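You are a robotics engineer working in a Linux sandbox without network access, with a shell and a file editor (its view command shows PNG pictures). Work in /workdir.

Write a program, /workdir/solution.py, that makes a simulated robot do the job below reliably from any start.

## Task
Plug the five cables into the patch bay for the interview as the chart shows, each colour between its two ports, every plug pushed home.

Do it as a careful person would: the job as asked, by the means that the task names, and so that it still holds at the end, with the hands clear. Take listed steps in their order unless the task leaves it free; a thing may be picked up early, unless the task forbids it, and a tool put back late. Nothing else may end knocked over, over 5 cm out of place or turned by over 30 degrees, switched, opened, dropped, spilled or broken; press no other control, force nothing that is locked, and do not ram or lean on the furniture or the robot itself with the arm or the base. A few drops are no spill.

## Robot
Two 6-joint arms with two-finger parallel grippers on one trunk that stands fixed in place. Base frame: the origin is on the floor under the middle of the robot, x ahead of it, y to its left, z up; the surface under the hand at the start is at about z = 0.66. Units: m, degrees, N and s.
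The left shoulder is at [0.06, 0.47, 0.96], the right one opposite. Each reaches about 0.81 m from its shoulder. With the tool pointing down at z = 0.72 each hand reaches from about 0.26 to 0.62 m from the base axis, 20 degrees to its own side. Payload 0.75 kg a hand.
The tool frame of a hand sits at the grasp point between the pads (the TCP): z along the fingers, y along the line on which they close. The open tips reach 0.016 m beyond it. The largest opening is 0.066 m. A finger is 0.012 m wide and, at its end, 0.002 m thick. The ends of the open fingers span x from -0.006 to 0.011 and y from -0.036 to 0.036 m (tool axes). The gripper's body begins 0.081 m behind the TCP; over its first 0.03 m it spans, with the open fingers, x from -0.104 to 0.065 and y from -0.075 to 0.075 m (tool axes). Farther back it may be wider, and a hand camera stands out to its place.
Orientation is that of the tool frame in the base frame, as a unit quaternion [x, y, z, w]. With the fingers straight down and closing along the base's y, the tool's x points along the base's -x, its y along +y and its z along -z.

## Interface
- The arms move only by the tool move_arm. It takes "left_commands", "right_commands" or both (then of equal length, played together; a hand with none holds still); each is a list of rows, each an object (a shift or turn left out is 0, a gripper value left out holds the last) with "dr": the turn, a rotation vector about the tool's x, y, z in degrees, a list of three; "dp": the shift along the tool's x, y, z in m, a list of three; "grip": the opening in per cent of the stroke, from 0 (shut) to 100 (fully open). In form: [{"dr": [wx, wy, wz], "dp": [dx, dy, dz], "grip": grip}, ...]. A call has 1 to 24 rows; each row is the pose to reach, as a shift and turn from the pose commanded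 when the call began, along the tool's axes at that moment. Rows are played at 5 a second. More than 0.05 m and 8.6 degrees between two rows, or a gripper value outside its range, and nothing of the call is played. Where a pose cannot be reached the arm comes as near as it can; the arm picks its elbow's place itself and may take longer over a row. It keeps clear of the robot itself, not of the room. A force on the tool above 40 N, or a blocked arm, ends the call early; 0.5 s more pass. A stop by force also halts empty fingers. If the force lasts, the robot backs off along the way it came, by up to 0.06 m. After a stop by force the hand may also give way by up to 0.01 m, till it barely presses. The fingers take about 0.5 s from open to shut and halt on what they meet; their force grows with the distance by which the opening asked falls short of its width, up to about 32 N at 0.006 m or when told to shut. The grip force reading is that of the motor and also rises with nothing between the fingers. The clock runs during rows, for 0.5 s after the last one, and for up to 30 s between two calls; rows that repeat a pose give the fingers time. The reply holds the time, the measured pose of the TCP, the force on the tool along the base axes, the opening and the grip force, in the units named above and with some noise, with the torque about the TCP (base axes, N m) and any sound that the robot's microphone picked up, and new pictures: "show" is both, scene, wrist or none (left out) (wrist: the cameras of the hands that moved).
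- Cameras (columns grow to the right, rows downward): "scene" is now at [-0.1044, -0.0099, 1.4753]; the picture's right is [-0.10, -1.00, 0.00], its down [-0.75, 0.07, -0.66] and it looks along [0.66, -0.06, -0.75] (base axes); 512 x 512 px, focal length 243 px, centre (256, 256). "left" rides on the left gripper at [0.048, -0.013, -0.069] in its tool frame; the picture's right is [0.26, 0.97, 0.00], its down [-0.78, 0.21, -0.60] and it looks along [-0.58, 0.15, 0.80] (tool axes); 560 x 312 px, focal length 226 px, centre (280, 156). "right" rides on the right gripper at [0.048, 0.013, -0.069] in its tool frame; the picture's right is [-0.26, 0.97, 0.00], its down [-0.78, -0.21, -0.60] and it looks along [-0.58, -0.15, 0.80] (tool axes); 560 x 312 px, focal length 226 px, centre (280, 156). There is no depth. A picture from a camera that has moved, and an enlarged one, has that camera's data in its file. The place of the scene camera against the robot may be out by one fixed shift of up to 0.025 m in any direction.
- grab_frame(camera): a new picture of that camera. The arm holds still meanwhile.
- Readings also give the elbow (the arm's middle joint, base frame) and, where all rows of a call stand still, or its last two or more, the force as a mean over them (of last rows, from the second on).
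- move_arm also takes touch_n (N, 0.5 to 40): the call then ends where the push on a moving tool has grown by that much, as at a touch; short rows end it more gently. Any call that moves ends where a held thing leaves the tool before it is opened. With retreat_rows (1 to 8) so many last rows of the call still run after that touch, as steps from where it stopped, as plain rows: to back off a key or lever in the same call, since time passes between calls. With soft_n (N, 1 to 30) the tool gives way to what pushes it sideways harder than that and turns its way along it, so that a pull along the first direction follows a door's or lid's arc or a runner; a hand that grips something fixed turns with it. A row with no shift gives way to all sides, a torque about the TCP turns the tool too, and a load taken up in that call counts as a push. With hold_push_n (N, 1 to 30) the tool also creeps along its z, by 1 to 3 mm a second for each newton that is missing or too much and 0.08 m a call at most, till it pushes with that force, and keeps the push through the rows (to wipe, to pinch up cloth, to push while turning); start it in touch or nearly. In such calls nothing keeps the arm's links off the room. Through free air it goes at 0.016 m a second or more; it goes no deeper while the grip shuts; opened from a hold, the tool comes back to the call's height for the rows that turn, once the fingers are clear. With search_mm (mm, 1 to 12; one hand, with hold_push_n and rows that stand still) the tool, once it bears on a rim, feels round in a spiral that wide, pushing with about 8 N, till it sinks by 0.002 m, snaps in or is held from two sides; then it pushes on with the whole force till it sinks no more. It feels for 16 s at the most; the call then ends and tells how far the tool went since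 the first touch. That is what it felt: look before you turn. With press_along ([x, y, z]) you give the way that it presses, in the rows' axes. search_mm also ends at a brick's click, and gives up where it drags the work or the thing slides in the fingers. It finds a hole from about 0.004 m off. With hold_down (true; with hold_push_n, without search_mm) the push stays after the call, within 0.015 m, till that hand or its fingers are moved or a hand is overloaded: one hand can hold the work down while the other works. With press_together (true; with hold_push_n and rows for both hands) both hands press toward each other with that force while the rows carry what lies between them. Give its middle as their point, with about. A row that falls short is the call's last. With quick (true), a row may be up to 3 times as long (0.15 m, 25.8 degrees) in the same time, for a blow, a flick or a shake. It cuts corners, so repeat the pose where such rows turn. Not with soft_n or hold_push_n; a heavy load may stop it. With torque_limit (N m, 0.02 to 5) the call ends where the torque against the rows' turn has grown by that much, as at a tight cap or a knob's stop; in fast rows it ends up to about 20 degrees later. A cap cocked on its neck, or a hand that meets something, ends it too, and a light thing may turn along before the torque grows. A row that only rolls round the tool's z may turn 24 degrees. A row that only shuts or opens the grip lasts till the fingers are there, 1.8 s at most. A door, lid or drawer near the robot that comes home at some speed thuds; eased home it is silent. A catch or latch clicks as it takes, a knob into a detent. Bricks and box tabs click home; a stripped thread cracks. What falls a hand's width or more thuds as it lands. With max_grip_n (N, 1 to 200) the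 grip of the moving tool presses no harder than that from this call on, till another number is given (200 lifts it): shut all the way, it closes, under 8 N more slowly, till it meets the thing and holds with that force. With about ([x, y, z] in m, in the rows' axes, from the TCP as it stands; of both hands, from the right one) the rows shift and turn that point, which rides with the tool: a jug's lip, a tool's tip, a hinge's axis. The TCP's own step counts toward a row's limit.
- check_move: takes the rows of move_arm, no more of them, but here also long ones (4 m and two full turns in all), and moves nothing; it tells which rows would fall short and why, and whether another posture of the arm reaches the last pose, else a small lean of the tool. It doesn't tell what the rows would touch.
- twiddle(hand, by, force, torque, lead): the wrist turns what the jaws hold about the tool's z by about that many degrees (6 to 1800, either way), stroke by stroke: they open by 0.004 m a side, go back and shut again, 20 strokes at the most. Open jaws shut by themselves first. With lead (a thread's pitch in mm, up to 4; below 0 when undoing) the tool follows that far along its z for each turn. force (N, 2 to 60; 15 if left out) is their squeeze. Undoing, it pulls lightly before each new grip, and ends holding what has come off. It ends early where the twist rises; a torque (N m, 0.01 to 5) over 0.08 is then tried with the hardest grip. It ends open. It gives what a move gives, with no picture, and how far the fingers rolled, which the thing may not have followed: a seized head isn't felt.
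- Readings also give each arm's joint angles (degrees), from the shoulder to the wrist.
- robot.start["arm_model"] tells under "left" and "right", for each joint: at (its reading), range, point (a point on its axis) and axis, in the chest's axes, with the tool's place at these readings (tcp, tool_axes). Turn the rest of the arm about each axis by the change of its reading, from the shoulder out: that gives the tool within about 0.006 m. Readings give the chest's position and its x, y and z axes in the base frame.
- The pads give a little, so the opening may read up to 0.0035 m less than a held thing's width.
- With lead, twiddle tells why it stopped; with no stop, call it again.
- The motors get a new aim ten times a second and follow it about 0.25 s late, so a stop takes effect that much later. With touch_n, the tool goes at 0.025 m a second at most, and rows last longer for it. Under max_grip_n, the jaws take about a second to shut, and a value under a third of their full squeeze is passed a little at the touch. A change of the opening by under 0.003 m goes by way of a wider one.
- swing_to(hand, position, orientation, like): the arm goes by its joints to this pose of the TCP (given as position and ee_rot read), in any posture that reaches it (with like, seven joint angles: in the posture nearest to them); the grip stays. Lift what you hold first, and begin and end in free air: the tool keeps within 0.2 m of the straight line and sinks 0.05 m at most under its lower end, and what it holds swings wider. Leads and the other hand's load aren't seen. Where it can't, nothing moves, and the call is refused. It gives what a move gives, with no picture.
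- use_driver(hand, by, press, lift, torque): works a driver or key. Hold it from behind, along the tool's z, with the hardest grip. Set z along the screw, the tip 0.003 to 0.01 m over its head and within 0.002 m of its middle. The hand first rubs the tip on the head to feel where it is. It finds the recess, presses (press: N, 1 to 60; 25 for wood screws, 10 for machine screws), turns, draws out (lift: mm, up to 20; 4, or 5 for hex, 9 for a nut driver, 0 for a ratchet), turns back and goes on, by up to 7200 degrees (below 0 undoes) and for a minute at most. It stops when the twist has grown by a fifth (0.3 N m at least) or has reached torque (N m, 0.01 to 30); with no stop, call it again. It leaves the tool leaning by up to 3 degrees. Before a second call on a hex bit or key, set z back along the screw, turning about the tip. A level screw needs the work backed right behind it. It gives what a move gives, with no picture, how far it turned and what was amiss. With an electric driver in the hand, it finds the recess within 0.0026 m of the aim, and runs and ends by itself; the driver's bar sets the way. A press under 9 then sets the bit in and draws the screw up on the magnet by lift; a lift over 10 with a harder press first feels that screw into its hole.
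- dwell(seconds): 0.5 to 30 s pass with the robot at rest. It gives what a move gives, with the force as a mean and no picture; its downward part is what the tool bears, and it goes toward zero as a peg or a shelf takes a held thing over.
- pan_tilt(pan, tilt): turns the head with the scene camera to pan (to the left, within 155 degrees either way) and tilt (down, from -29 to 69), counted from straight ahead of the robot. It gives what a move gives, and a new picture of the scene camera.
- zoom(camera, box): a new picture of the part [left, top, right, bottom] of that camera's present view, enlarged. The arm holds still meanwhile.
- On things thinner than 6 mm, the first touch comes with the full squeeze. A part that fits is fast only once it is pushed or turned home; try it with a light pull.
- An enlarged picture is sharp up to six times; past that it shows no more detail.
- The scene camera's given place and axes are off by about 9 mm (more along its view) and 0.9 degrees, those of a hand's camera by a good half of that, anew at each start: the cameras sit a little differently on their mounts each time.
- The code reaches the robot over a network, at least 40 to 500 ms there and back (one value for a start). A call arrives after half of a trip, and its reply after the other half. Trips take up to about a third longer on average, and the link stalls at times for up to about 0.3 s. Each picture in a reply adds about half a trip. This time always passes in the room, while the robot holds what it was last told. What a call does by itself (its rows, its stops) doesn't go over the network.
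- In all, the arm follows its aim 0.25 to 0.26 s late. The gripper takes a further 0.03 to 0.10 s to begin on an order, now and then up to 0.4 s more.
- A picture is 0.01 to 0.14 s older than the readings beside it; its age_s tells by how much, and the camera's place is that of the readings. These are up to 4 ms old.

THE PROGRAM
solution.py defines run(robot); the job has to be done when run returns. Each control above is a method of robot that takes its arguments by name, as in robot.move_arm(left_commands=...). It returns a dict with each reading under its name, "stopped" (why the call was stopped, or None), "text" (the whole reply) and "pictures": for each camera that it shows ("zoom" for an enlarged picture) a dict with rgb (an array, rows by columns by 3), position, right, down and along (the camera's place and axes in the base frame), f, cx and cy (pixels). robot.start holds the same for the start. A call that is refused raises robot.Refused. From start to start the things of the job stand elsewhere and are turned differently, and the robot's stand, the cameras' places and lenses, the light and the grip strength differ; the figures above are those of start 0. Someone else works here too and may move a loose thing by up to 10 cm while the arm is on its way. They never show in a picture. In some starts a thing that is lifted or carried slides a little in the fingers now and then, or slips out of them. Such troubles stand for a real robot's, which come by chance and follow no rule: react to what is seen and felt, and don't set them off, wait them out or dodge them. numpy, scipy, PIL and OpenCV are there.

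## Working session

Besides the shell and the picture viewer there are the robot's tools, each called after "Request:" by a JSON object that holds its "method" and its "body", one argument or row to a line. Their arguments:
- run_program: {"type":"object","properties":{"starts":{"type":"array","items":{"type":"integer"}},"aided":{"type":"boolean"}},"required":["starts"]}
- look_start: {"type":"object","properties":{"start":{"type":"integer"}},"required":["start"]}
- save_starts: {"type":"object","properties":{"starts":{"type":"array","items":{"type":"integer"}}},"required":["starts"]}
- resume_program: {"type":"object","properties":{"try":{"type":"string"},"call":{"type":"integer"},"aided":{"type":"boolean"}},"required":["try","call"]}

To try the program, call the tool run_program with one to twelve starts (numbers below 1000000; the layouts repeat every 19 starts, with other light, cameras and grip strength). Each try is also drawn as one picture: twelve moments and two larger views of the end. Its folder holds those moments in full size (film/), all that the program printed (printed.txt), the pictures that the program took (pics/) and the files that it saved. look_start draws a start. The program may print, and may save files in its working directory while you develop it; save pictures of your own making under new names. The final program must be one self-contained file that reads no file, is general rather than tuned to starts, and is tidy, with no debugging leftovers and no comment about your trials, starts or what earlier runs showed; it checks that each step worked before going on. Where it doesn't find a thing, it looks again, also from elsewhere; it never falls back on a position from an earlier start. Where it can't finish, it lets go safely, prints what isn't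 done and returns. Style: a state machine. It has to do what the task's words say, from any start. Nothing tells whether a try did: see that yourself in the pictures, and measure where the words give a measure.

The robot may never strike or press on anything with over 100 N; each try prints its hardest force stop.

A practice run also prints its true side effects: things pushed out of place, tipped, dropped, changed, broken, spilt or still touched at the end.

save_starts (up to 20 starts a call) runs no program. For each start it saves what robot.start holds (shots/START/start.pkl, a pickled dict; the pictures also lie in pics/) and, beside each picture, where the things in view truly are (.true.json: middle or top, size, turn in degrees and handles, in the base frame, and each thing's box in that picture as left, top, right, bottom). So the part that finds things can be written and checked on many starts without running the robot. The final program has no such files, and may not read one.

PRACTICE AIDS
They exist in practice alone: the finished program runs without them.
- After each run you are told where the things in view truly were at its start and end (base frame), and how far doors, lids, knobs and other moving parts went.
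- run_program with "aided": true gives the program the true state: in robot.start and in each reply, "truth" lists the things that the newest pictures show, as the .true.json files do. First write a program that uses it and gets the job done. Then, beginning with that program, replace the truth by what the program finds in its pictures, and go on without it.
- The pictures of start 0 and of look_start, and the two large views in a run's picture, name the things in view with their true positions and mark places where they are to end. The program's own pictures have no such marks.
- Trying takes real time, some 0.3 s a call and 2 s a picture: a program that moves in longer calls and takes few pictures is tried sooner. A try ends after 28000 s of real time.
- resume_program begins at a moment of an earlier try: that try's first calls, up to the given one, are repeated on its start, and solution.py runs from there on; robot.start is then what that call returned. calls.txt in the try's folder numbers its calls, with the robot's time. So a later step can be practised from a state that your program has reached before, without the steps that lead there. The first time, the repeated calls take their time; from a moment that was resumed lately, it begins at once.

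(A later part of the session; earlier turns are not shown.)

```bash
cd /workdir && cat src/c_hand.py src/d_port.py
```

```text
# ---------------------------------------------------------------- the hands and the room

CABLE_REACH = 0.42


class Grip:
    """A way to hold a plug: by its barrel or its pin, the hand rolled about it and leaning along it."""

    def __init__(self, part, roll, lean, lying):
        self.part, self.roll, self.lean = part, roll, lean
        self.station, self.opening, self.widths = {"barrel": (-0.001, 0.026, (0.009, 0.016)),
                                                   "pin": (0.033, 0.018, (0.003, 0.008))}[part]
        self.axes, self.depth = attitude(0, roll, lean), 0.009
        if lying:
            corner = FINGER_HALF * abs(self.axes[2, 0]) + (self.opening / 2 + FINGER_THICK) * abs(self.axes[2, 1])
            self.depth = FINGER_TIP - (0.0078 - corner) / abs(self.axes[2, 2])

    def pose(self, plug, gap=0.0):
        R = frame_along(plug.R[:, 0]) @ self.axes
        return plug.p + self.station * plug.R[:, 0] - (self.depth + gap) * R[:, 2], R

    def held(self):
        """Where this grip leaves the plug in the tool's frame."""
        axis = self.axes.T @ X
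        return self.depth * Z - self.station * axis, axis


class Room:
    """What the hands have to keep clear of."""

    def __init__(self):
        self.bay, self.wall, self.filled = None, np.inf, set()

    def port(self, index):
        return self.bay.p + self.bay.R @ port_place(index)

    def clearance(self, p, R, width):
        sections = [(0.005, width / 2 + 0.002, 0.016), (0.008, width / 2 + 0.009, 0.0), (0.011, width / 2 + 0.015, -0.015),
                    (0.016, width / 2 + 0.038, -0.036), (0.016, width / 2 + 0.055, -0.05),
                    (0.025, 0.075, -0.081), (0.04, 0.04, -0.2), (0.045, 0.045, -0.28)]
        points = [(a * x, b * y, z) for x, y, z in sections for a in (-1, 1) for b in (-1, 1)]
        points += [(x, b * 0.033, z) for x, z in ((-0.104, -0.081), (-0.104, -0.111), (0.075, -0.06)) for b in (-1, 1)]
        points = np.array(points) @ R.T + p
        gaps = [self.wall - points[:, 0].max(), points[8:, 2].min() - DESK - 0.005, 0.74 - np.abs(points[:, 1]).max()]
        if self.bay is not None:
            local = (points - self.bay.p) @ self.bay.R
            over = np.abs(local - X * BAY_DEPTH / 2) - [BAY_DEPTH / 2, BAY_WIDTH / 2, BAY_TOP]
            gaps.append(over.max(1)[0 if p[2] < self.bay.p[2] + BAY_TOP else 8:].min())
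            for index in self.filled:
                gaps.append((np.abs(local - port_place(index) + [0.025, 0, 0.02]) - [0.025, 0.0075, 0.0275]).max(1).min())
        return min(gaps)


class Hand(Arm):
    """An arm with its camera and the plug that it holds."""

    def __init__(self, robot, side, room):
        super().__init__(robot, side)
        self.room = room
        self.first_view = View(robot.start["pictures"][side], hand=(self.p, self.R, self.width))
        self.mount = np.zeros(3)
        self.home = np.array([0.40, 0.47 * self.sign, 0.94])
        self.grip = self.centre = self.axis = self.tether = None

    def look(self, point=None, times=2.3):
        """A picture, or an enlarged one round the point."""
        if point is None:
            picture = self.robot.grab_frame(camera=self.side)["pictures"][self.side]
        else:
            p, R, _ = self.first_view.hand
            box = self.first_view.box_round(p + R @ ((point - self.p) @ self.R - self.mount), times)
            picture = self.robot.zoom(camera=self.side, box=box)["pictures"]["zoom"]
        return View(picture, self.R @ self.mount, (self.p, self.R, self.width))

    def calibrate(self):
        """Finds how the camera sits on the hand from the fingertips in its picture."""
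        self.set_grip(0.028)
        for lean in (0, 50, 25):
            self.travel(self.home, attitude(0, 0, lean))
            offset, quality = fit_fingertips(self.look())
            trace(self, "mount", offset * 1000, quality)
            if quality > 0.6:
                self.mount = self.mount + offset
                return
        raise Trouble("the %s camera does not show its fingertips" % self.side)

    def free_way(self, start, end):
        """Whether the way between two postures keeps clear of the room and leaves a held cable slack."""
        poses = [self.kin.forward(q)[:2] for q in np.linspace(start, end, 14)]
        gaps = [self.room.clearance(p, R, self.width) for p, R in poses]
        if self.holds() and self.tether is not None:
            spans = [norm(p - self.tether) for p, _ in poses]
            if max(spans) > max(CABLE_REACH, norm(self.p - self.tether) + 0.02):
                return False
        return min(gaps) > min(0.03, gaps[0] - 0.003, gaps[-1] - 0.003)

    def move(self, p, R, q):
        """One leg of a long move; tells whether the arm set out. A plug is carried in rows, whose way is known."""
        try:
            whole = self.glide(p, R, q) if self.holds() and self.can_glide(q) else self.swing(p, R, q)
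        except self.robot.Refused:
            trace(self, "refused", np.degrees(self.q), np.degrees(q))
            if not self.can_glide(q):
                return False
            whole = self.glide(p, R, q)
        if not whole:
            raise Trouble("the %s arm was stopped on its way" % self.side)
        return True

    def travel(self, p, R, like=None):
        """A long move, by way of a higher pose where the direct way is not free."""
        ends = self.postures(p, R, 3.0 * self.holds())
        if like is not None:
            ends = sorted(ends, key=lambda q: norm(q - like))[:1]
        lift = np.array([-0.04, 0, 0.08])
        here, there = (self.p + lift, self.R), (p + lift, R)
        middle = (self.p + p) / 2 * [0, 1, 0] + [0.38, 0, 0.87], attitude(0, 0, 10)
        detours = [[], [there], [here], [middle], [here, there], [here, middle, there]]
        for detour in detours if self.holds() else detours + [[(self.home, DOWN)]]:
            for end in ends:
                postures = [min(self.kin.postures(*pose), key=lambda q: norm(q - (self.q if pose is here else end)), default=None)
                            for pose in detour] + [end]
                if any(q is None for q in postures) or not all(map(self.free_way, [self.q] + postures, postures)):
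                    continue
                trace(self, "travel", len(detour), p, np.degrees(end))
                if all(self.move(*pose, q) for pose, q in zip(detour + [(p, R)], postures)):
                    return
        raise Trouble("the %s arm finds no free way" % self.side)

    def parked(self):
        return norm(self.p - self.home) < 0.03

    def park(self):
        if not self.parked():
            self.travel(self.home, DOWN)

    def sight(self, colour, plug, shift, twist):
        """The plug near where it was thought to be, seen between the open fingers."""
        view = self.look(plug.p)
        covered, painted = view.finger_mask(margin=0.0005), colour_mask(view, colour)
        for spread, tries in ((1, 25), (2, 80)):
            seen = fit_plug(view, colour, Fit.guess(plug.p, plug.R, spread * shift, spread * twist), covered, tries)
            trace(self, "sight", (seen.p - plug.p) * 1000, np.degrees(seen.R[:, 0] - plug.R[:, 0]), seen.coloured, seen.met.mean(), barrel_fill(view, painted, seen, covered), plug=(colour, seen))
            if seen.coloured > 22 and seen.met.mean() > 0.4 and barrel_fill(view, painted, seen, covered) > FILL:
                return seen
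        raise Trouble("the %s plug is not where it was" % colour)

    def grasp(self, colour, plug, grip):
        """Closes in on the plug from a little way off, looking again at each step, and grips it."""
        for gap, shift, twist in ((0.022, 0.008, 6), (0.007, 0.004, 3), (0.0, 0.003, 3)):
            plug = self.sight(colour, plug, shift, twist)
            self.settle(*grip.pose(plug, gap), 0.002 if gap else 0.0015, 2, touch_n=18)
        self.set_grip(0.0)
        trace(self, "gripped", self.width, self.force)
        if not grip.widths[0] < self.width < grip.widths[1]:
            self.set_grip(grip.opening)
            raise Trouble("the fingers did not close on the %s plug" % colour)
        self.grip, (self.centre, self.axis) = grip, grip.held()

    def holds(self):
        return self.grip is not None and self.grip.widths[0] < self.width < self.grip.widths[1]

    def see_held(self, colour):
        """Measures how the plug sits in the fingers; returns the picture."""
        by_pin, fits = self.grip.part == "pin", []
        view = self.look(self.p + self.R @ (self.centre + (0 if by_pin else 0.012) * self.axis), 1.6 if by_pin else 2.3)
        covered = view.finger_mask((-self.sign,), 0.0003)
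        for slide, swing, tries in ((0.002, 3, 6), (0.005, 8, 20), (0.01, 20, 60)):
            prior = Fit.guess(self.p + self.R @ self.centre, frame_along(self.R @ self.axis),
                              (slide, 0.0015 if by_pin else 0.0004, slide), (4, swing, 4) if by_pin else (0.8, swing, 0.8), self.R)
            fits.append(fit_plug(view, colour, prior, covered, tries))
            seen = max(fits, key=lambda fit: fit.met.sum())
            if seen.coloured > 36 and seen.met.mean() > 0.75:
                break
        trace(self, "held", (seen.p - self.p) @ self.R * 1000, self.lean(), np.degrees((seen.R[:, 0] @ self.R - self.axis)), len(fits), seen.coloured, seen.met.mean(), plug=(colour, seen))
        if not self.holds() or seen.coloured < 22 or seen.met.mean() < 0.5:
            raise Trouble("the %s plug is not in the fingers as it should be" % colour)
        self.centre, self.axis = (seen.p - self.p) @ self.R, seen.R[:, 0] @ self.R
        return view

    def lean(self):
        return np.degrees(np.arctan2(self.axis[2], -self.axis[0]))

    def carrying(self, centre, axes, roll):
        """The pose that brings the held plug's barrel to centre, its tip along the first of the axes."""
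        R = axes @ attitude(0, roll, self.lean())
        R = rotmat(np.cross(R @ self.axis, axes[:, 0])) @ R
        return centre - R @ self.centre, R

    def let_go(self, back):
        """Opens the fingers and draws them back along themselves."""
        opening, self.grip = self.grip.opening - 0.002 if self.grip else max(self.width, 0.018), None
        self.set_grip(opening)
        for share in (0.3, 0.7):
            self.steer(self.p - share * back * self.R[:, 2], self.R, step=0.015)


# ---------------------------------------------------------------- plugging in

def port_roll(hand, index, lean):
    """The least roll toward its own side with which the hand can push a plug into the port, or None."""
    bay, port = hand.room.bay, hand.room.port(index)
    for roll in -hand.sign * np.array([0, 10, 18, 25]):
        R = bay.R @ attitude(0, roll, lean)
        postures = [hand.kin.postures(port + bay.R @ place, R) for place in ([-0.01, 0, 0.008], [-0.08, 0, 0.008])]
        if all(found and found[0][2] > np.radians(42) and abs(found[0][4]) > np.radians(14) for found in postures):
            return roll
    return None


class Docking:
    """Brings a hand to a port. The hand's readings are some degrees off, so its camera relates it to the bay."""

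    DEPTH = PIN_TIP - SEATED

    def __init__(self, hand, index, roll):
        self.hand, self.index, self.roll = hand, index, roll
        self.ways = hand.room.bay.R
        self.anchor = self.place = self.seen_axes = None

    def note(self, bay):
        hand = self.hand
        self.anchor, self.place, self.seen_axes = hand.p, (hand.p - bay.p) @ bay.R, bay.R

    def hand_place(self):
        """The tool's place in the bay's frame."""
        return self.place + (self.hand.p - self.anchor) @ self.ways

    def seen_at(self, point):
        """Where the hand's camera would now see a point of the bay's frame."""
        return self.hand.p + self.seen_axes @ (point - self.hand_place())

    def tip(self):
        """The plug's tip from the port, and the plug's axis, in the bay's frame."""
        hand = self.hand
        axes = self.seen_axes.T @ hand.R
        return self.hand_place() + axes @ (hand.centre + PIN_TIP * hand.axis) - port_place(self.index), axes @ hand.axis

    def pose(self, tip):
        """The reading at which the plug points into the bay with its tip there."""
        place, axes = self.hand.carrying(port_place(self.index) + tip - PIN_TIP * X, np.eye(3), self.roll)
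        return self.anchor + self.ways @ (place - self.place), self.seen_axes @ axes

    def survey(self, lean):
        """Finds the bay from above and before the port."""
        hand, room = self.hand, self.hand.room
        for offset in ([-0.085, 0, 0.11], [-0.07, 0.03 * hand.sign, 0.14], [-0.10, 0, 0.08]):
            hand.travel(room.port(self.index) + self.ways @ offset, self.ways @ attitude(0, self.roll, lean))
            view = hand.look()
            prior, pivot = Fit.guess(hand.p, self.ways, 0.016, 4.5), (hand.p - room.bay.p) @ self.ways
            bay = search_bay(view, prior, view.finger_mask(), 50, (16, 12, 10, 8, 6, 4, 3, 2), pivot)
            trace(hand, "bay", (bay.p - room.bay.p) * 1000, np.degrees(rotvec(bay.R)), bay.met.sum(), bay.met.mean(), bay.margin)
            if bay.met.sum() > 130 and bay.met.mean() > 0.45 and bay.margin > 15:
                self.note(bay)
                return hand.p - self.ways @ self.place
        raise Trouble("the %s camera does not find the bay" % hand.side)

    def follow(self, view, shift, twist):
        """Takes the bay's pose anew from a picture."""
        hand, covered = self.hand, view.finger_mask()
        if hand.holds():
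            covered |= plug_mask(view, hand.p + hand.R @ hand.centre, hand.R @ hand.axis)
        for index in hand.room.filled:
            covered |= plug_mask(view, self.seen_at(port_place(index) - SEATED * X), self.seen_axes[:, 0])
        port = self.seen_at(port_place(self.index))
        prior = Fit.guess(port, self.seen_axes, shift, twist)
        scale = view.f / view.local(port)[2]
        reaches = np.maximum(1.5, scale * np.array([2 * shift, 1.4 * shift, shift, 0.0012, 0.0008, 0.0005]))
        outline = bay_outline(view, covered, port_place(self.index))
        seen = max((fit_edges(view, bay_image(view), outline, prior, reaches, 0.8, start) for start in prior.scatter(12)),
                   key=lambda fit: fit.met.sum())
        trace(hand, "follow", (seen.p - port) * 1000, np.degrees(rotvec(seen.R @ prior.R.T)), seen.met.sum(), seen.met.mean())
        if seen.met.sum() < 10 or seen.met.mean() < 0.35:
            return False
        self.note(Fit(seen.p - seen.R @ port_place(self.index), seen.R, seen.doubt))
        return True

    def come_down(self, colour):
        hand = self.hand
        hand.travel(*self.pose(np.array([-0.03, 0, 0.045])), hand.q)
        if not self.follow(hand.look(), 0.004, 1.0):
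            raise Trouble("the bay is not where it was")
        hand.settle(*self.pose(-0.018 * X), 0.002, 2, step=0.012)
        self.follow(hand.look(), 0.002, 0.4)
        self.follow(hand.see_held(colour), 0.001, 0.2)
        hand.steer(*self.pose(-0.01 * X), step=0.004)

    def line_up(self, colour):
        """Nudges the hand till the camera shows the tip right before the hole."""
        hand = self.hand
        for _ in range(4):
            for _ in range(6):
                hand.steer(*self.pose(-0.0045 * X), step=0.004)
                trace(hand, "creep", self.tip()[0] * 1000)
                if norm(self.tip()[0][1:]) < 0.0009:
                    break
            seen = self.follow(hand.see_held(colour), 0.001, 0.2)
            tip, axis = self.tip()
            trace(hand, "lined", tip * 1000, np.degrees(axis[1:]), seen, port=(colour, self.index))
            if norm(tip[1:]) < 0.0014 and norm(axis[1:]) < 0.045:
                return
        raise Trouble("the %s plug does not line up with its port" % colour)

    def push(self):
        """Pushes the plug along the hole with a growing force, but not so hard that the bay would slide.

        Returns how deep the tip went and whether the plug was heard to snap home.
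        """
        hand, force, stalls = self.hand, 0.0, 0
        depth = self.tip()[0][0]
        for _ in range(30):
            goal = X * np.clip(depth + 0.003, 0.001, self.DEPTH + 0.002)
            p, R = hand.command_for(*self.pose(goal), force * self.ways[:, 0])
            poses = hand.steps_to(p, R, 0.003)
            if stalls and depth > 0.006:
                poses += [(p + self.ways @ way, R) for way in (0.003 * Y, 0.005 * Z, -0.003 * Y, -0.005 * Z, 0 * Z)]
            whole = hand.play(poses)
            before, depth = depth, self.tip()[0][0]
            trace(hand, "push", force, self.tip()[0] * 1000, hand.force, hand.reply.get("heard", ""))
            snapped = "snap" in str(hand.reply.get("heard", "")) and depth > self.DEPTH - 0.006
            stalls = stalls + 1 if depth - before < 0.0012 else 0
            limit = 3 if depth < 0.005 else 10
            if snapped or not whole or depth > self.DEPTH + 0.004 or (stalls > 2 and force >= limit):
                break
            if stalls:
                force = min(force + 2, limit)
        if whole:
            hand.play(hand.steps_to(*hand.command_for(hand.p, hand.R), 0.004))
        return depth, snapped
```

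```bash
cd /workdir && head -c 29000 src/f_job.py
```

```text
# ---------------------------------------------------------------- the job

class Head:
    """The scene camera, set right by what a hand's camera saw."""

    def __init__(self, robot):
        self.robot = robot
        self.picture = robot.start["pictures"]["scene"]
        self.shift, self.twist = np.zeros(3), np.eye(3)

    def look(self, point=None, times=3.0):
        if point is None:
            picture = self.picture = self.robot.grab_frame(camera="scene")["pictures"]["scene"]
        else:
            box = View(self.picture, self.shift, twist=self.twist).box_round(np.asarray(point), times)
            picture = self.robot.zoom(camera="scene", box=box)["pictures"]["zoom"]
        return View(picture, self.shift, twist=self.twist)

    def find_bay(self, last=None):
        """The bay and a close picture of it; it is first looked for where it last stood."""
        for guess in [last] * (last is not None) + [None, None]:
            p, R = spot_bay(self.look()) if guess is None else (guess.p, guess.R)
            view = self.look(p, 3.5 if guess is None else 4.0)
            prior = Fit.guess(p, R, (0.008, 0.015, 0.001), (1, 1, 2))
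            bay = search_bay(view, prior, view.finger_mask(), 20, (8, 6, 4, 3, 2, 1.5))
            trace(None, "scene bay", bay.p, np.degrees(rotvec(bay.R)), bay.met.mean(), bay.margin)
            if bay.met.mean() > 0.4 and bay.margin > 15:
                return bay, view
        raise Trouble("the scene camera does not show the bay")

    def set_right(self, seen, true):
        origin, twist = np.array(self.picture["position"]) + self.shift, true.R @ seen.R.T
        self.shift = self.shift + true.p + twist @ (origin - seen.p) - origin
        self.twist = twist @ self.twist


def upright(fit):
    return Fit(fit.p, turn(Z, np.degrees(np.arctan2(-fit.R[0, 1], fit.R[1, 1]))), fit.doubt)


class Route:
    """One plug's way: the hand that picks it up and how, and the hand that plugs it in (None: it is laid down first)."""

    def __init__(self, plug, picker, grip, posture, plugger, index, cost):
        self.plug, self.picker, self.grip, self.posture = plug, picker, grip, posture
        self.plugger, self.index, self.cost = plugger, index, cost

    def likeness(self, other):
        """How far this route repeats the other's way to pick the plug up, from 0 to 1."""
        if other.picker is not self.picker or other.grip.part != self.grip.part or norm(other.plug.p - self.plug.p) > 0.015:
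            return 0.0
        return 0.3 + 0.7 * np.exp(-np.hypot(other.grip.roll - self.grip.roll, other.grip.lean - self.grip.lean) / 8)


class Job:
    """The state machine: each state is a method that returns the next one."""

    PATIENCE, TAKING_LEAN = 9, 32

    def __init__(self, robot):
        self.robot, self.room, self.head = robot, Room(), Head(robot)
        self.hands = [Hand(robot, side, self.room) for side in ("left", "right")]
        self.chart, self.gaps, self.pushes, self.snapped = {}, {}, Counter(), set()
        self.setbacks, self.failed_routes = Counter(), []
        self.whereabouts, self.others, self.clutter = {}, [], np.zeros((0, 3))
        self.colour = self.route = self.docking = None
        self.retries = 0

    def run(self):
        state = self.survey
        while state is not None:
            trace(None, "=== " + state.__name__)
            try:
                state = state()
            except (Trouble, self.robot.Refused) as trouble:
                print("Setback in %s: %s" % (state.__name__, trouble))
                self.setbacks[self.colour] += 1
                self.retries += 1
                if state == self.pick:
                    self.failed_routes.append(self.route)
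                state = self.recover if self.retries < 6 else self.abandon

    def other(self, hand):
        return self.hands[hand is self.hands[0]]

    def holder(self):
        """The hand that holds a plug; of two, the one that has the barrel."""
        return min((hand for hand in self.hands if hand.holds()), key=lambda hand: hand.grip.part, default=None)

    # ------------------------------------------------------------ looking and planning

    def survey(self):
        """Clears the view and relates the cameras to the hands."""
        for hand in self.hands:
            hand.calibrate()
        seen, _ = self.head.find_bay()
        self.room.bay, self.room.wall = upright(seen), seen.p[0] + BAY_DEPTH
        hand, index = (self.hands[0], 2) if (seen.p[1] > 0) != self.retries % 2 else (self.hands[1], 9)
        self.room.bay.p = Docking(hand, index, 0).survey(30)
        self.head.set_right(seen, self.room.bay)
        hand.park()
        self.room.wall = max(find_wall(self.head.look()), self.room.bay.p[0] + BAY_DEPTH)
        trace(None, "room", self.room.bay.p, self.room.wall)
        return self.read

    def read(self):
        """Reads the chart and notes where each cable lies."""
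        times = (3.2, 2.4, 3.8, 1.8)[self.retries % 4]
        self.chart = read_chart(self.head.look([self.room.wall, self.room.bay.p[1], DESK + 0.23], times), self.room.wall)
        print("The chart says:", ", ".join("%s %s" % (LABELS[index], colour) for index, colour in sorted(self.chart.items())))
        for side in (1, -1):
            view = self.head.look([0.48, 0.32 * side, DESK])
            for colour in COLOURS:
                for plug in spot_plugs(view, colour, view.finger_mask(), self.room.bay):
                    self.whereabouts[colour] = plug.p
        return self.inspect

    def inspect(self):
        """With both hands out of the way, sees where the bay stands and how each plug sits in it."""
        self.colour = self.route = self.docking = None
        for hand in self.hands:
            hand.park()
        bay, view = self.head.find_bay(self.room.bay)
        self.room.bay = Fit(np.r_[bay.p[:2], self.room.bay.p[2]], upright(bay).R, bay.doubt)
        self.gaps = {index: plug_gap(view, bay, index, self.chart[index]) for index in self.pushes}
        self.room.filled = {index for index, gap in self.gaps.items() if gap is not None}
        self.snapped &= self.room.filled
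        self.retries = 0
        return self.choose

    def is_home(self, index):
        limit = 0.003 if index in self.snapped else 0.001 if self.pushes[index] > 2 else -np.inf
        return index in self.room.filled and self.gaps[index] < limit

    def choose(self):
        """Finishes what is begun; then takes the cables side by side, those next to the bay first."""
        ports = [index for index, colour in self.chart.items()
                 if not self.is_home(index) and self.setbacks[colour] < self.PATIENCE and self.pushes[index] < self.PATIENCE]
        if not ports:
            return self.finish
        begun, middle = {self.chart[index] for index in self.room.filled}, self.room.bay.p[1]

        def rank(index):
            colour = self.chart[index]
            aside = self.whereabouts.get(colour, -Y)[1] - middle
            return self.setbacks[colour] // 4, index not in self.room.filled, colour not in begun, aside < 0, abs(aside)

        index = min(ports, key=rank)
        self.colour = self.chart[index]
        if index in self.room.filled:
            self.route = Route(None, None, None, None, None, index, 0)
            return self.grip_again
        return self.plan

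    def loose_plugs(self, view):
        """The plugs of the present colour in a picture, less those in the bay; notes what else lies about."""
        covered, axis = view.finger_mask(), self.room.bay.R[:, 0]
        for index in self.room.filled if view.hand is None else ():
            covered |= plug_mask(view, self.room.port(index) - SEATED * axis, axis)
        seats = [self.room.port(index) - (SEATED + 0.02) * axis for index in self.room.filled if self.chart[index] == self.colour]
        plugs = [plug for plug in spot_plugs(view, self.colour, covered, self.room.bay)
                 if all(norm(view.ray(view.project(seat)) - view.ray(view.project(plug.p))) * norm(seat - view.origin) > 0.04 for seat in seats)]
        if plugs:
            colours = [colour for colour in COLOURS if colour != self.colour]
            self.others = [plug for colour in colours for plug in spot_plugs(view, colour, covered, self.room.bay)]
            painted = np.any([colour_mask(view, colour) for colour in colours], axis=0)
            self.clutter = view.on_level(np.argwhere(painted)[::7, ::-1], DESK + 0.005)
            self.whereabouts[self.colour] = plugs[0].p
        return plugs

    def search(self):
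        """Looks for the loose plugs with the scene camera, and failing that with the hands' cameras."""
        side = 1 if self.whereabouts.get(self.colour, Y)[1] > self.room.bay.p[1] else -1
        for place in ([0.48, 0.32 * side, DESK], [0.48, -0.32 * side, DESK], [0.4, self.room.bay.p[1], DESK]):
            plugs = self.loose_plugs(self.head.look(place))
            if plugs:
                return plugs
        for sideways, lean in ((0.15, -20), (-0.15, -20), (0.4, -20), (-0.4, -20), (0.3, 5), (-0.3, 5)):
            hand = self.hands[sideways * side < 0]
            self.other(hand).park()
            hand.set_grip(0.06)
            hand.travel(np.array([0.37, sideways * side, 0.86]), attitude(0, 0, lean))
            plugs = self.loose_plugs(hand.look())
            hand.set_grip(0.028)
            if plugs:
                hand.park()
                return plugs
        self.setbacks[self.colour] += 2
        raise Trouble("no loose %s plug is in sight" % self.colour)

    def grips(self, hand, plug, part, others):
        """The grips by which the hand can take the lying plug, each with its posture and a cost."""
        rolls, leans = ((0, 8, -8), (32, 28, 36, 24, 40, 21)) if part == "barrel" else ((0, 12, -12, 24, -24), (5, 15, 23, 30, 36, -8, -20))
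        near = [other.p + station * other.R[:, 0] for other in others for station in np.arange(-0.025, 0.046, 0.01)]
        for grip in (Grip(part, roll, lean, True) for roll in rolls for lean in leans):
            p, R = grip.pose(plug)
            room = min(self.room.clearance(*grip.pose(plug, gap), grip.opening) for gap in (0, 0.025))
            if room < 0.004:
                continue
            tips = [p + R @ [0, side * grip.opening / 2, FINGER_TIP] for side in (-1, 1)]
            crowding = max([0.018 - norm((tip - point)[:2]) for tip in tips for point in near] + [0])
            for q in hand.kin.postures(p, R):
                above = hand.kin.inverse(*grip.pose(plug, 0.05), q)
                if above is None or q[2] < np.radians(32) or np.any(np.abs(above - hand.kin.limits.T) < 0.06):
                    continue
                bend = np.degrees(min(abs(q[4]), above[4] * np.sign(q[4])))
                if bend > 5:
                    yield grip, above, (abs(grip.lean - leans[0]) / 20 + abs(grip.roll) / 12 + max(0, 13 - bend) / 3
                                        + abs(q[3]) / 3 + max(0, 0.018 - room) * 200 + crowding * 200)

    def routes(self, plug, others, ports):
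        for hand in self.hands:
            partner = self.other(hand)
            grips = [found for part in ("barrel", "pin") for found in self.grips(hand, plug, part, others)]
            for index in ports:
                far = 20 * norm(plug.p - self.room.port(index))
                rolls = {lean: port_roll(hand, index, lean) for lean in {grip.lean for grip, _, _ in grips if grip.part == "barrel"}}
                partner_roll = port_roll(partner, index, self.TAKING_LEAN) if grips else None
                for grip, q, cost in grips:
                    plugger, roll, extra = (hand, rolls[grip.lean], 0) if grip.part == "barrel" else (partner, partner_roll, 1.5)
                    if roll is None:
                        plugger, roll, extra = None, 0, 9
                    yield Route(plug, hand, grip, q, plugger, index, far + cost + extra + abs(roll) / 15)

    def plan(self):
        """Picks the plug, the port, the hands and the grip for the next step."""
        ports = [index for index, colour in self.chart.items() if colour == self.colour and index not in self.room.filled]
        plugs = self.search()
        routes = [route for plug in plugs for route in self.routes(plug, self.others + [p for p in plugs if p is not plug], ports)]
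        if not routes:
            raise Trouble("no hand can take the %s plug where it lies" % self.colour)
        self.route = route = min(routes, key=lambda route: route.cost + 3 * sum(map(route.likeness, self.failed_routes)))
        trace(route.picker, "route", self.colour, route.index, route.grip.part, route.grip.roll, route.grip.lean, route.plugger and route.plugger.side, route.cost, route.plug.p, route.plug.R[:, 0], np.degrees(route.posture))
        for hand in self.hands:
            hand.tether = next((self.room.port(index) - 0.04 * X for index in self.room.filled if self.chart[index] == self.colour), None)
        return self.pick

    # ------------------------------------------------------------ moving plugs

    def pick(self):
        """Looks at the plug from above, grips it and lifts it."""
        route, hand = self.route, self.route.picker
        hand.set_grip(route.grip.opening)
        hand.travel(*route.grip.pose(route.plug, 0.12), route.posture)
        view = hand.look()
        plugs = spot_plugs(view, self.colour, view.finger_mask(), self.room.bay)
        plug = min(plugs, key=lambda plug: norm(plug.p - route.plug.p), default=None)
        trace(hand, "spot", [(found.p - route.plug.p) * 1000 for found in plugs], plug and plug.sureness)
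        if plug is None or norm(plug.p - route.plug.p) > 0.04 or abs(plug.R[:, 0] @ route.plug.R[:, 0]) < 0.94:
            raise Trouble("the %s plug is not where it was" % self.colour)
        plug.R = frame_along(plug.R[:, 0] * np.sign(plug.R[:, 0] @ route.plug.R[:, 0]))
        hand.travel(*route.grip.pose(plug, 0.05), route.posture)
        hand.grasp(self.colour, plug, route.grip)
        hand.rise(0.12)
        hand.see_held(self.colour)
        return self.carry_on()

    def carry_on(self):
        """The next state for the plug that is held."""
        hand, index = self.holder(), self.route.index
        if hand.grip.part == "pin":
            return self.lay_down if port_roll(self.other(hand), index, self.TAKING_LEAN) is None else self.hand_over
        return self.lay_down if not 15 < hand.lean() < 48 or port_roll(hand, index, hand.lean()) is None else self.approach

    def hand_over(self):
        """One hand holds the plug out by its pin, and the other takes the barrel."""
        giver = self.holder()
        taker, place = self.other(giver), np.array([0.37, 0.04 * giver.sign, 0.86])
        for _ in range(3):
            giver.travel(*giver.carrying(place, np.eye(3), -80 * giver.sign))
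            giver.see_held(self.colour)
            if (giver.R @ giver.axis)[0] > 0.985:
                break
        plug = Fit(giver.p + giver.R @ giver.centre, frame_along(giver.R @ giver.axis), None)
        grip = Grip("barrel", -22 * taker.sign, self.TAKING_LEAN, False)
        taker.set_grip(grip.opening)
        taker.travel(*grip.pose(plug, 0.11))
        view = taker.look(plug.p, 1.6)
        plug = spot_offered(view, self.colour, plug, view.finger_mask())
        if plug is None:
            raise Trouble("the %s hand does not see the plug that is held out" % taker.side)
        taker.travel(*grip.pose(plug, 0.05), taker.q)
        taker.grasp(self.colour, plug, grip)
        giver.let_go(0.09)
        giver.park()
        taker.see_held(self.colour)
        return self.carry_on()

    def lay_down(self):
        """Lays the plug on a free spot, tip ahead, from where it is easy to take anew."""
        hand, goal = self.holder(), self.room.port(self.route.index)
        R = attitude(0, 0, np.clip(hand.lean(), -15, 38))
        lift = 0.004 + 0.04 * abs((R @ hand.axis)[2])

        def cost(spot):
            room = self.room.clearance(*Grip("pin", 0, 5, True).pose(Fit(spot + 0.02 * X, np.eye(3), None)), 0.04)
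            free = np.linalg.norm((self.clutter - spot - 0.01 * X) * [0.5, 1, 0], axis=1).min(initial=0.035)
            strain = 0 if hand.tether is None else max(0, norm(spot - hand.tether) - CABLE_REACH + 0.08)
            return (norm(spot - goal) + 2 * abs(spot[0] - 0.38) + 0.5 * abs(spot[1] - 0.1 * hand.sign)
                    - 8 * free + 100 * max(0, 0.018 - room) + 20 * strain)

        spots = [np.array([x, y, DESK + 0.011]) for x in np.arange(0.33, 0.5, 0.02) for y in np.arange(-0.44, 0.45, 0.02)]
        for spot in sorted(spots, key=cost):
            p = spot + lift * Z - R @ hand.centre
            if any(abs(q[4]) > 0.2 and q[2] > 0.6 for q in hand.postures(p, R)):
                hand.travel(p + 0.06 * Z, R)
                hand.settle(p, R, 0.003, 2, touch_n=15)
                hand.let_go(0.06)
                self.whereabouts[self.colour] = spot
                self.setbacks[self.colour] += 1
                return self.inspect
        raise Trouble("there is no spot to lay the %s plug on" % self.colour)

    def approach(self):
        """Brings the plug before its port."""
        hand, index = self.holder(), self.route.index
        self.docking = Docking(hand, index, port_roll(hand, index, hand.lean()))
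        self.docking.survey(hand.lean())
        hand.see_held(self.colour)
        self.docking.come_down(self.colour)
        return self.insert

    def insert(self):
        """Lines the plug up and pushes; where the tip meets the panel, tries again."""
        for _ in range(5):
            self.docking.line_up(self.colour)
            if self.push() > 0.012:
                return self.release
        raise Trouble("the %s plug does not enter its port" % self.colour)

    def push(self):
        index = self.route.index
        depth, snapped = self.docking.push()
        trace(self.docking.hand, "pushed", depth * 1000, snapped, port=(self.colour, index))
        if depth > 0.012:
            self.pushes[index] += 1
        if snapped:
            self.snapped.add(index)
        return depth

    def release(self):
        hand = self.docking.hand
        hand.let_go(0.06)
        hand.rise(0.04)
        return self.inspect

    def grip_again(self):
        """Takes a plug that stands out of its port by the barrel and pushes it home."""
        index = self.route.index
        rolls = [(port_roll(hand, index, self.TAKING_LEAN), hand) for hand in self.hands]
        roll, hand = min(((roll, hand) for roll, hand in rolls if roll is not None), key=lambda pair: abs(pair[0]), default=(0, None))
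        if hand is None:
            raise Trouble("no hand reaches the %s port" % LABELS[index])
        grip, docking = Grip("barrel", roll, self.TAKING_LEAN, False), Docking(hand, index, roll)
        hand.set_grip(grip.opening - 0.002)
        docking.survey(grip.lean)
        centre = port_place(index) - (SEATED + self.gaps[index]) * X
        for gap in (0.06, 0.04):
            hand.travel(*grip.pose(Fit(docking.seen_at(centre), docking.seen_axes, None), gap), hand.q)
            if not docking.follow(hand.look(), 0.004, 1.0):
                raise Trouble("the bay is not where it was")
        hand.grasp(self.colour, Fit(docking.seen_at(centre), docking.seen_axes, None), grip)
        self.docking = docking
        docking.follow(hand.look(), 0.002, 0.4)
        self.push()
        return self.release

    # ------------------------------------------------------------ when things go wrong

    def recover(self):
        """Draws the hands back; a plug that is still held is tried once more, then laid down."""
        holder, docking = self.holder(), self.docking
        if holder is not None and docking is not None and docking.place is not None:
            self.docking, depth = None, docking.tip()[0][0]
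            if depth > 0.02:
                self.pushes[docking.index] += 1
                holder = None
            elif depth > -0.04:
                holder.shift(-(depth + 0.04) * docking.ways[:, 0], step=0.005)
        for hand in self.hands:
            if hand is not holder and not hand.parked():
                hand.let_go(0.06)
                hand.rise(0.04)
                hand.park()
        if holder is None:
            return self.inspect if self.chart else self.survey
        if holder.p[2] < DESK + 0.12:
            holder.rise(0.06)
        if self.retries > 2:
            return self.lay_down
        holder.see_held(self.colour)
        return self.carry_on()

    def abandon(self):
        """Sets a held plug down where it is and clears the hands, as far as that can be done."""
        for hand in self.hands:
            with suppress(Trouble, self.robot.Refused):
                if hand.holds():
                    hand.shift((DESK + 0.02 - hand.p[2]) * Z, touch_n=12)
            with suppress(Trouble, self.robot.Refused):
                if not hand.parked():
                    hand.let_go(0.06)
                    hand.park()
        return self.finish if self.retries > 8 else self.inspect if self.chart else self.survey

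    def finish(self):
        missing = ["the %s plug at %s" % (colour, LABELS[index]) for index, colour in self.chart.items() if not self.is_home(index)]
        if not self.chart:
            print("Not done: the chart was not read, so no cable is plugged in.")
        elif missing:
            print("Not done:", ", ".join(missing))
        else:
            print("All five cables are plugged in as the chart shows.")


def run(robot):
    Job(robot).run()
```

```bash
cd /workdir && cat src/e_chart.py src/x_dev.py dev.py show.py sb.sh lg.sh build.sh t19.py; ls runs | tail -20; ls shots | head -30
```

```text
# ---------------------------------------------------------------- the chart

# The labels on the bay, from left to right: six outputs, then six inputs.
LABELS = ("AUX", "MIX", "MUSIC", "CALLER", "GUEST", "HOST", "TRACK 1", "TRACK 2", "TRACK 3", "TRACK 4", "PHONES", "SPEAKER")
LETTER_HEIGHT = 20


def word_shape(ink, stretch=1.0):
    """The ink, cut to its bounds and brought to the common letter height."""
    rows, columns = np.flatnonzero((ink > 0.5).mean(1) > 0.03), np.flatnonzero((ink > 0.5).any(0))
    if len(rows) < 5 or len(columns) < 5:
        raise Trouble("a name is missing on the chart")
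    ink = ink[rows[0]:rows[-1] + 1, columns[0]:columns[-1] + 1]
    size = (round(stretch * LETTER_HEIGHT * ink.shape[1] / ink.shape[0]), LETTER_HEIGHT)
    return cv2.GaussianBlur(np.pad(cv2.resize(ink, size, interpolation=cv2.INTER_AREA), ((0, 0), (3, 3))), (0, 0), 0.9)


def printed_word(text):
    """The label in bold sans-serif letters; the figure 1 gets a foot."""
    paper, font = Image.new("L", (600, 120)), ImageFont.load_default(64)
    pen, text = ImageDraw.Draw(paper), text.replace(" ", "  ")
    pen.text((20, 90), text, 255, font, anchor="ls", stroke_width=1, stroke_fill=255)
    if text.endswith("1"):
        stem = paper.getbbox()[2] - 4
        pen.rectangle((stem - 13, 84, stem + 13, 90), 255)
    return word_shape(np.asarray(paper, np.float32) / 255, 1.17)


def word_distance(first, second):
    """How unlike two words are, either being stretched here and there to match the other."""
    cost = np.sum((first.T[:, None] - second.T[None]) ** 2, axis=2)
    total = np.full(np.add(cost.shape, 2), np.inf)
    total[1, 1] = 0
    for row in range(len(cost)):
        ways = total[row + 1, 1:-1], total[row + 1, :-2] + cost[row] + 0.3, total[row, 1:-1] + cost[row] + 0.3
        total[row + 2, 2:] = cost[row] + np.min(ways, axis=0)
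    return total[-1, -1] / max(cost.shape)


def written_word(view, end, way, side):
    """The word beside one end of a cable's symbol."""
    across, up = np.meshgrid(np.linspace(0.03, 1.08, 300)[::side] * side, np.linspace(0.15, -0.11, 75))
    light = sample(view.rgb.max(2), view.project(end + across[..., None] * way + up[..., None] * np.cross(way, X)))
    dark = 1 - light / np.percentile(light, 80)
    ink = np.clip(dark / max(np.percentile(dark, 97), 0.3), 0, 1).astype(np.float32)
    labels, _ = ndimage.label(ink > 0.5)
    letters = [k + 1 for k, box in enumerate(ndimage.find_objects(labels))
               if 24 < box[0].stop - box[0].start < 55 and ink[box].max() > 0.8 and 0 < box[0].start and box[0].stop < 75]
    return word_shape(ink * ndimage.binary_dilation(np.isin(labels, letters), iterations=3))


def read_chart(view, wall):
    """The colour of the cable for each port that the chart on the wall names."""
    sideways, height = np.meshgrid(np.arange(0.5, -0.6, -0.001), np.arange(1.2, DESK + 0.05, -0.001))
    places = np.stack([np.full_like(height, wall), sideways, height], -1)
    pixels, words, distances = view.project(places), [printed_word(label) for label in LABELS], ([], [])
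    for colour in COLOURS:
        painted = sample(colour_mask(view, colour).astype(np.float32), pixels) * view.holds(pixels) > 0.5
        labels, count = ndimage.label(ndimage.maximum_filter(painted, (9, 131)))
        marks = [places[painted & (labels == k + 1)] for k in range(count)]
        marks = [mark for mark in marks if 0.08 < np.ptp(mark[:, 1]) < 0.22 and np.ptp(mark[:, 2]) < 0.04]
        if not marks:
            raise Trouble("the chart does not show the %s cable" % colour)
        mark = max(marks, key=len)
        line = np.polyfit(mark[:, 1], mark[:, 2], 1)
        left, right = (np.array([wall, y, np.polyval(line, y)]) for y in (mark[:, 1].max(), mark[:, 1].min()))
        for table, end, side, choice in zip(distances, (left, right), (-1, 1), (words[:6], words[6:])):
            written = written_word(view, end, right - left, side)
            table.append([word_distance(written, word) for word in choice])
    chart = {}
    for first, table in zip((0, 6), map(np.array, distances)):
        rows, ports = optimize.linear_sum_assignment(table)
        trace(None, "chart", table[rows, ports], np.sort(table, 1)[:, 1] - table[rows, ports], ports)
        if table[rows, ports].max() > 1.0:
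            raise Trouble("a name on the chart is not legible")
        chart.update(zip((first + ports).tolist(), COLOURS))
    return chart


import pickle as _pickle
LOG=[]; _last={}
def _fmt(x):
    if isinstance(x,np.ndarray): return '['+' '.join(('%.3f' if np.abs(x).max()<1.0001 else '%.1f')%v for v in x.ravel())+']'
    if isinstance(x,(float,np.floating)): return '%.4g'%x
    if isinstance(x,list): return '['+' '.join(_fmt(v) for v in x)+']'
    return str(x)[:110]
def trace(hand,tag,*values,plug=None,port=None):
    extra=''; tr=_last.get('truth') or []
    col=(plug or port or [None])[0]; tp=[t for t in tr if col and t['name']==col+' jack plug']
    if tp and hand is not None:
        t=min(tp,key=lambda t:norm(np.array(t['centre'])-hand.p)); c=np.array(t['centre'])
        if plug: extra=' | true-seen '+_fmt((c-plug[1].p-0.01*plug[1].R[:,0])*1000)
        bay=[b for b in tr if b['name']=='patch bay']
        if bay: _last['bay']=bay[0]
        if port and 'bay' in _last:
            b=_last['bay']; Rb=turn(Z,b['yaw']+90); hole=np.array(b['centre'])+Rb@(port_place(port[1])+[-0.08,0,0.001]); yaw=(t['yaw']+180)%180-90
            extra=' | true mid '+_fmt((c+0.035*X-hole)*1000)+' yaw %d tilt %d'%(yaw,t['tilt']-90)+' bay '+_fmt(np.array(b['centre']))
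    line='%.0f #%d %s %s %s%s'%(_last.get('t',0),_last.get('n',0),hand.side[0] if hand else '-',tag,' '.join(_fmt(v) for v in values),extra)
    print(line); LOG.append(dict(trace=line))
class _Spy:
    def __init__(s,robot): s.r=robot; s.start=robot.start; s.Refused=robot.Refused; LOG.append(dict(start=robot.start))
    def __getattr__(s,name):
        def call(**k):
            r=getattr(s.r,name)(**k); _last['n']=_last.get('n',0)+1
            if 't' in r: _last['t']=r['t']
            if r.get('truth'): _last['truth']=r['truth']
            LOG.append(dict(n=_last['n'],call=name,args=k,r=r)); return r
        return call
_run=run
def run(robot):
    try: _run(_Spy(robot))
    except Exception:
        import traceback; print(traceback.format_exc())
    finally: _pickle.dump(LOG,open('log.pkl','wb')); print('\n'*30+' '*3000)
import sys,pickle,glob
exec(open('/workdir/src/a_arm.py').read())
np.set_printoptions(precision=4,suppress=True,linewidth=200)
def load(run): return pickle.load(open(f'/workdir/runs/{run}/log.pkl','rb'))
def quat(r,s): return Rotation.from_quat(r[s+'_ee_rot']).as_matrix()
exec(open('/workdir/src/b_see.py').read())
from mont import mont
def truth_bay(st):
    c=np.array([t for t in st['truth'] if t['name']=='patch bay'][0]['centre']); return np.array([c[0]-0.08,c[1],0.705]),np.eye(3)
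def draw(v,pts,w=None,k=2):
    im=cv2.resize(v.rgb.astype(np.uint8),None,fx=k,fy=k,interpolation=cv2.INTER_CUBIC)
    for i,u in enumerate(v.project(pts)):
        if v.holds(u): cv2.circle(im,tuple(int(x) for x in ((u+0.5)*k-0.5)*8),8,(0,255,0) if w is None or w[i]>0.3 else (255,0,0),-1,cv2.LINE_AA,3)
    return im
def rectify(v,pose,ys,zs,top=False):
    yy,zz=np.meshgrid(ys,zs); P=np.stack([0*yy,yy,zz],-1) if not top else np.stack([zz,yy,0*yy+top],-1)
    return sample(v.rgb,v.project(P@pose[1].T+pose[0])).astype(np.uint8)
def hv(e,off,c='right'):
    r=e['state']; p=np.array(r[c+'_position']);R=quat(r,c)
    return View(list(e['pic']['pictures'].values())[0],R@off,(p,R,r[c+'_grip_width']))
def mounts(L):
    out={}
    for e in L:
        if 'pic' in e and e['tag']=='cal' and e['state'][e['side']+'_grip_width']<0.04: out[e['side']]=fit_fingertips(hv(e,np.zeros(3),e['side']))[0]
    return out
def tplugs(r,col): return [(np.array(t['centre']),t['yaw'],t['tilt']) for t in r.get('truth',[]) if t['name']==col+' jack plug']
def entry(L,n): return [e for e in L if e.get('n')==n][0]
def pic(L,n): return list(entry(L,n)['r']['pictures'].values())[0]
def rgb(L,n): return np.asarray(pic(L,n)['rgb'])[...,:3].astype(np.uint8)
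def sheet(ims,name='m.png',width=1600,h=390):
    ims=[cv2.resize(i,(int(i.shape[1]*h/i.shape[0]),h),interpolation=cv2.INTER_AREA if i.shape[0]>h else cv2.INTER_CUBIC) for i in ims]
    rows=[[]]
    for i in ims:
        if sum(x.shape[1] for x in rows[-1])+i.shape[1]>width: rows.append([])
        rows[-1].append(i)
    w=max(sum(x.shape[1] for x in r) for r in rows)
    cv2.imwrite(name,np.vstack([np.pad(np.hstack(r),((0,0),(0,w-sum(x.shape[1] for x in r)),(0,0))) for r in rows])[:,:,::-1])
def hview(L,n,side):
    """the hand view as the program had it"""
    import re
    m=[e['trace'] for e in L if 'trace' in e and ' %s mount '%side[0] in e['trace']][-1]
    off=np.array([float(x) for x in re.search(r'\[(.*?)\]',m).group(1).split()])/1000
    r=[e['r'] for e in L if 'n' in e and e['n']<=n and side+'_position' in e['r'] and side+'_commands' in e['args'] or e.get('args',{}).get('hand')==side and e['n']<=n][-1]
    p=np.array(r[side+'_position']); R=quat(r,side)
    return View(pic(L,n),R@off,(p,R,r[side+'_grip_width']))
from dev import *
L=load(sys.argv[1]); sheet([rgb(L,int(n)) for n in sys.argv[2:]])
grep -v '^\s*$' /workdir/runs/$1/printed.txt | grep -e 'route' -e Setback -e ' stop ' -e pushed -e 'Not done' -e 'All five' -e refused -e 'lay_down' -e grip_again -e Error -e abandon | sed 's/ | true mid/ |/; s/ bay \[.*//' | cut -c1-${2:-150}
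grep -v '^\s*$' /workdir/runs/$1/printed.txt | grep -v -e creep -e ' travel' -e ' settle' -e ' follow' -e ' push ' ${2:+-e "$2"} | cut -c1-${3:-200}
cd /workdir/src; cat a_arm.py b_see.py c_hand.py d_port.py $(ls e_chart.py 2>/dev/null) f_job.py x_dev.py > ../solution.py; python -m py_compile ../solution.py
from dev import *
import dev
dev.trace=lambda *a,**k:None
far=Fit(np.array([2.,0,0.7]),np.eye(3),None)
def scenes():
    for run in ('011_start1','011_start3','011_start7','011_start9','011_start14','011_start18','012_start4','012_start12'):
        L=load(run); st=pickle.load(open('shots/%s/start.pkl'%run.split('start')[1],'rb'))
        tr=[t for e in L if 'pic' in e for t in e['pic'].get('truth',[])]
        yield run,[list(e['pic']['pictures'].values())[0] for e in L if e.get('tag') in ('left','right') and 'pic' in e],tr
    L=load('017_start0'); yield '017_0',[pic(L,14),pic(L,15)],L[0]['start']['truth']
if __name__=='__main__':
  for run,pics,tr in scenes():
    rays=[];pts=[]
    for p in pics:
        v=View(p)
        for c in COLOURS:
            T=[np.array(t['centre'])-0.01*turn(Z,(t['yaw']+180)%180-90)@X for t in tr if t['name']==c+' jack plug']
            T=np.unique(np.round(T,3),axis=0); F=spot_plugs(v,c,v.finger_mask(),far)
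            if len(F)==2 and len(T)>=2:
                T=sorted(T,key=lambda t:t[1]); T=[T[0],T[-1]]
                for f,t in zip(sorted(F,key=lambda f:f.p[1]),T): rays.append(unit(f.p-v.origin)); pts.append(t)
    rays=np.array(rays);pts=np.array(pts)
    seen=v.origin+rays*((0.671-v.origin[2])/rays[:,2:]); e=(seen-pts)*1000
    l=pts[:,1]>0
    print(run,'left err',e[l].mean(0)[:2].round(),'right err',e[~l].mean(0)[:2].round())
010_start25
011_start1
011_start14
011_start18
011_start3
011_start7
011_start9
012_start12
012_start4
013_start0
013_start9
014_start0
014_start9
015_start0
016_start0
016_start9
017_start0
017_start3
017_start4
017_start9
0
1
10
11
12
13
14
15
16
17
18
2
3
4
5
6
7
8
9
```

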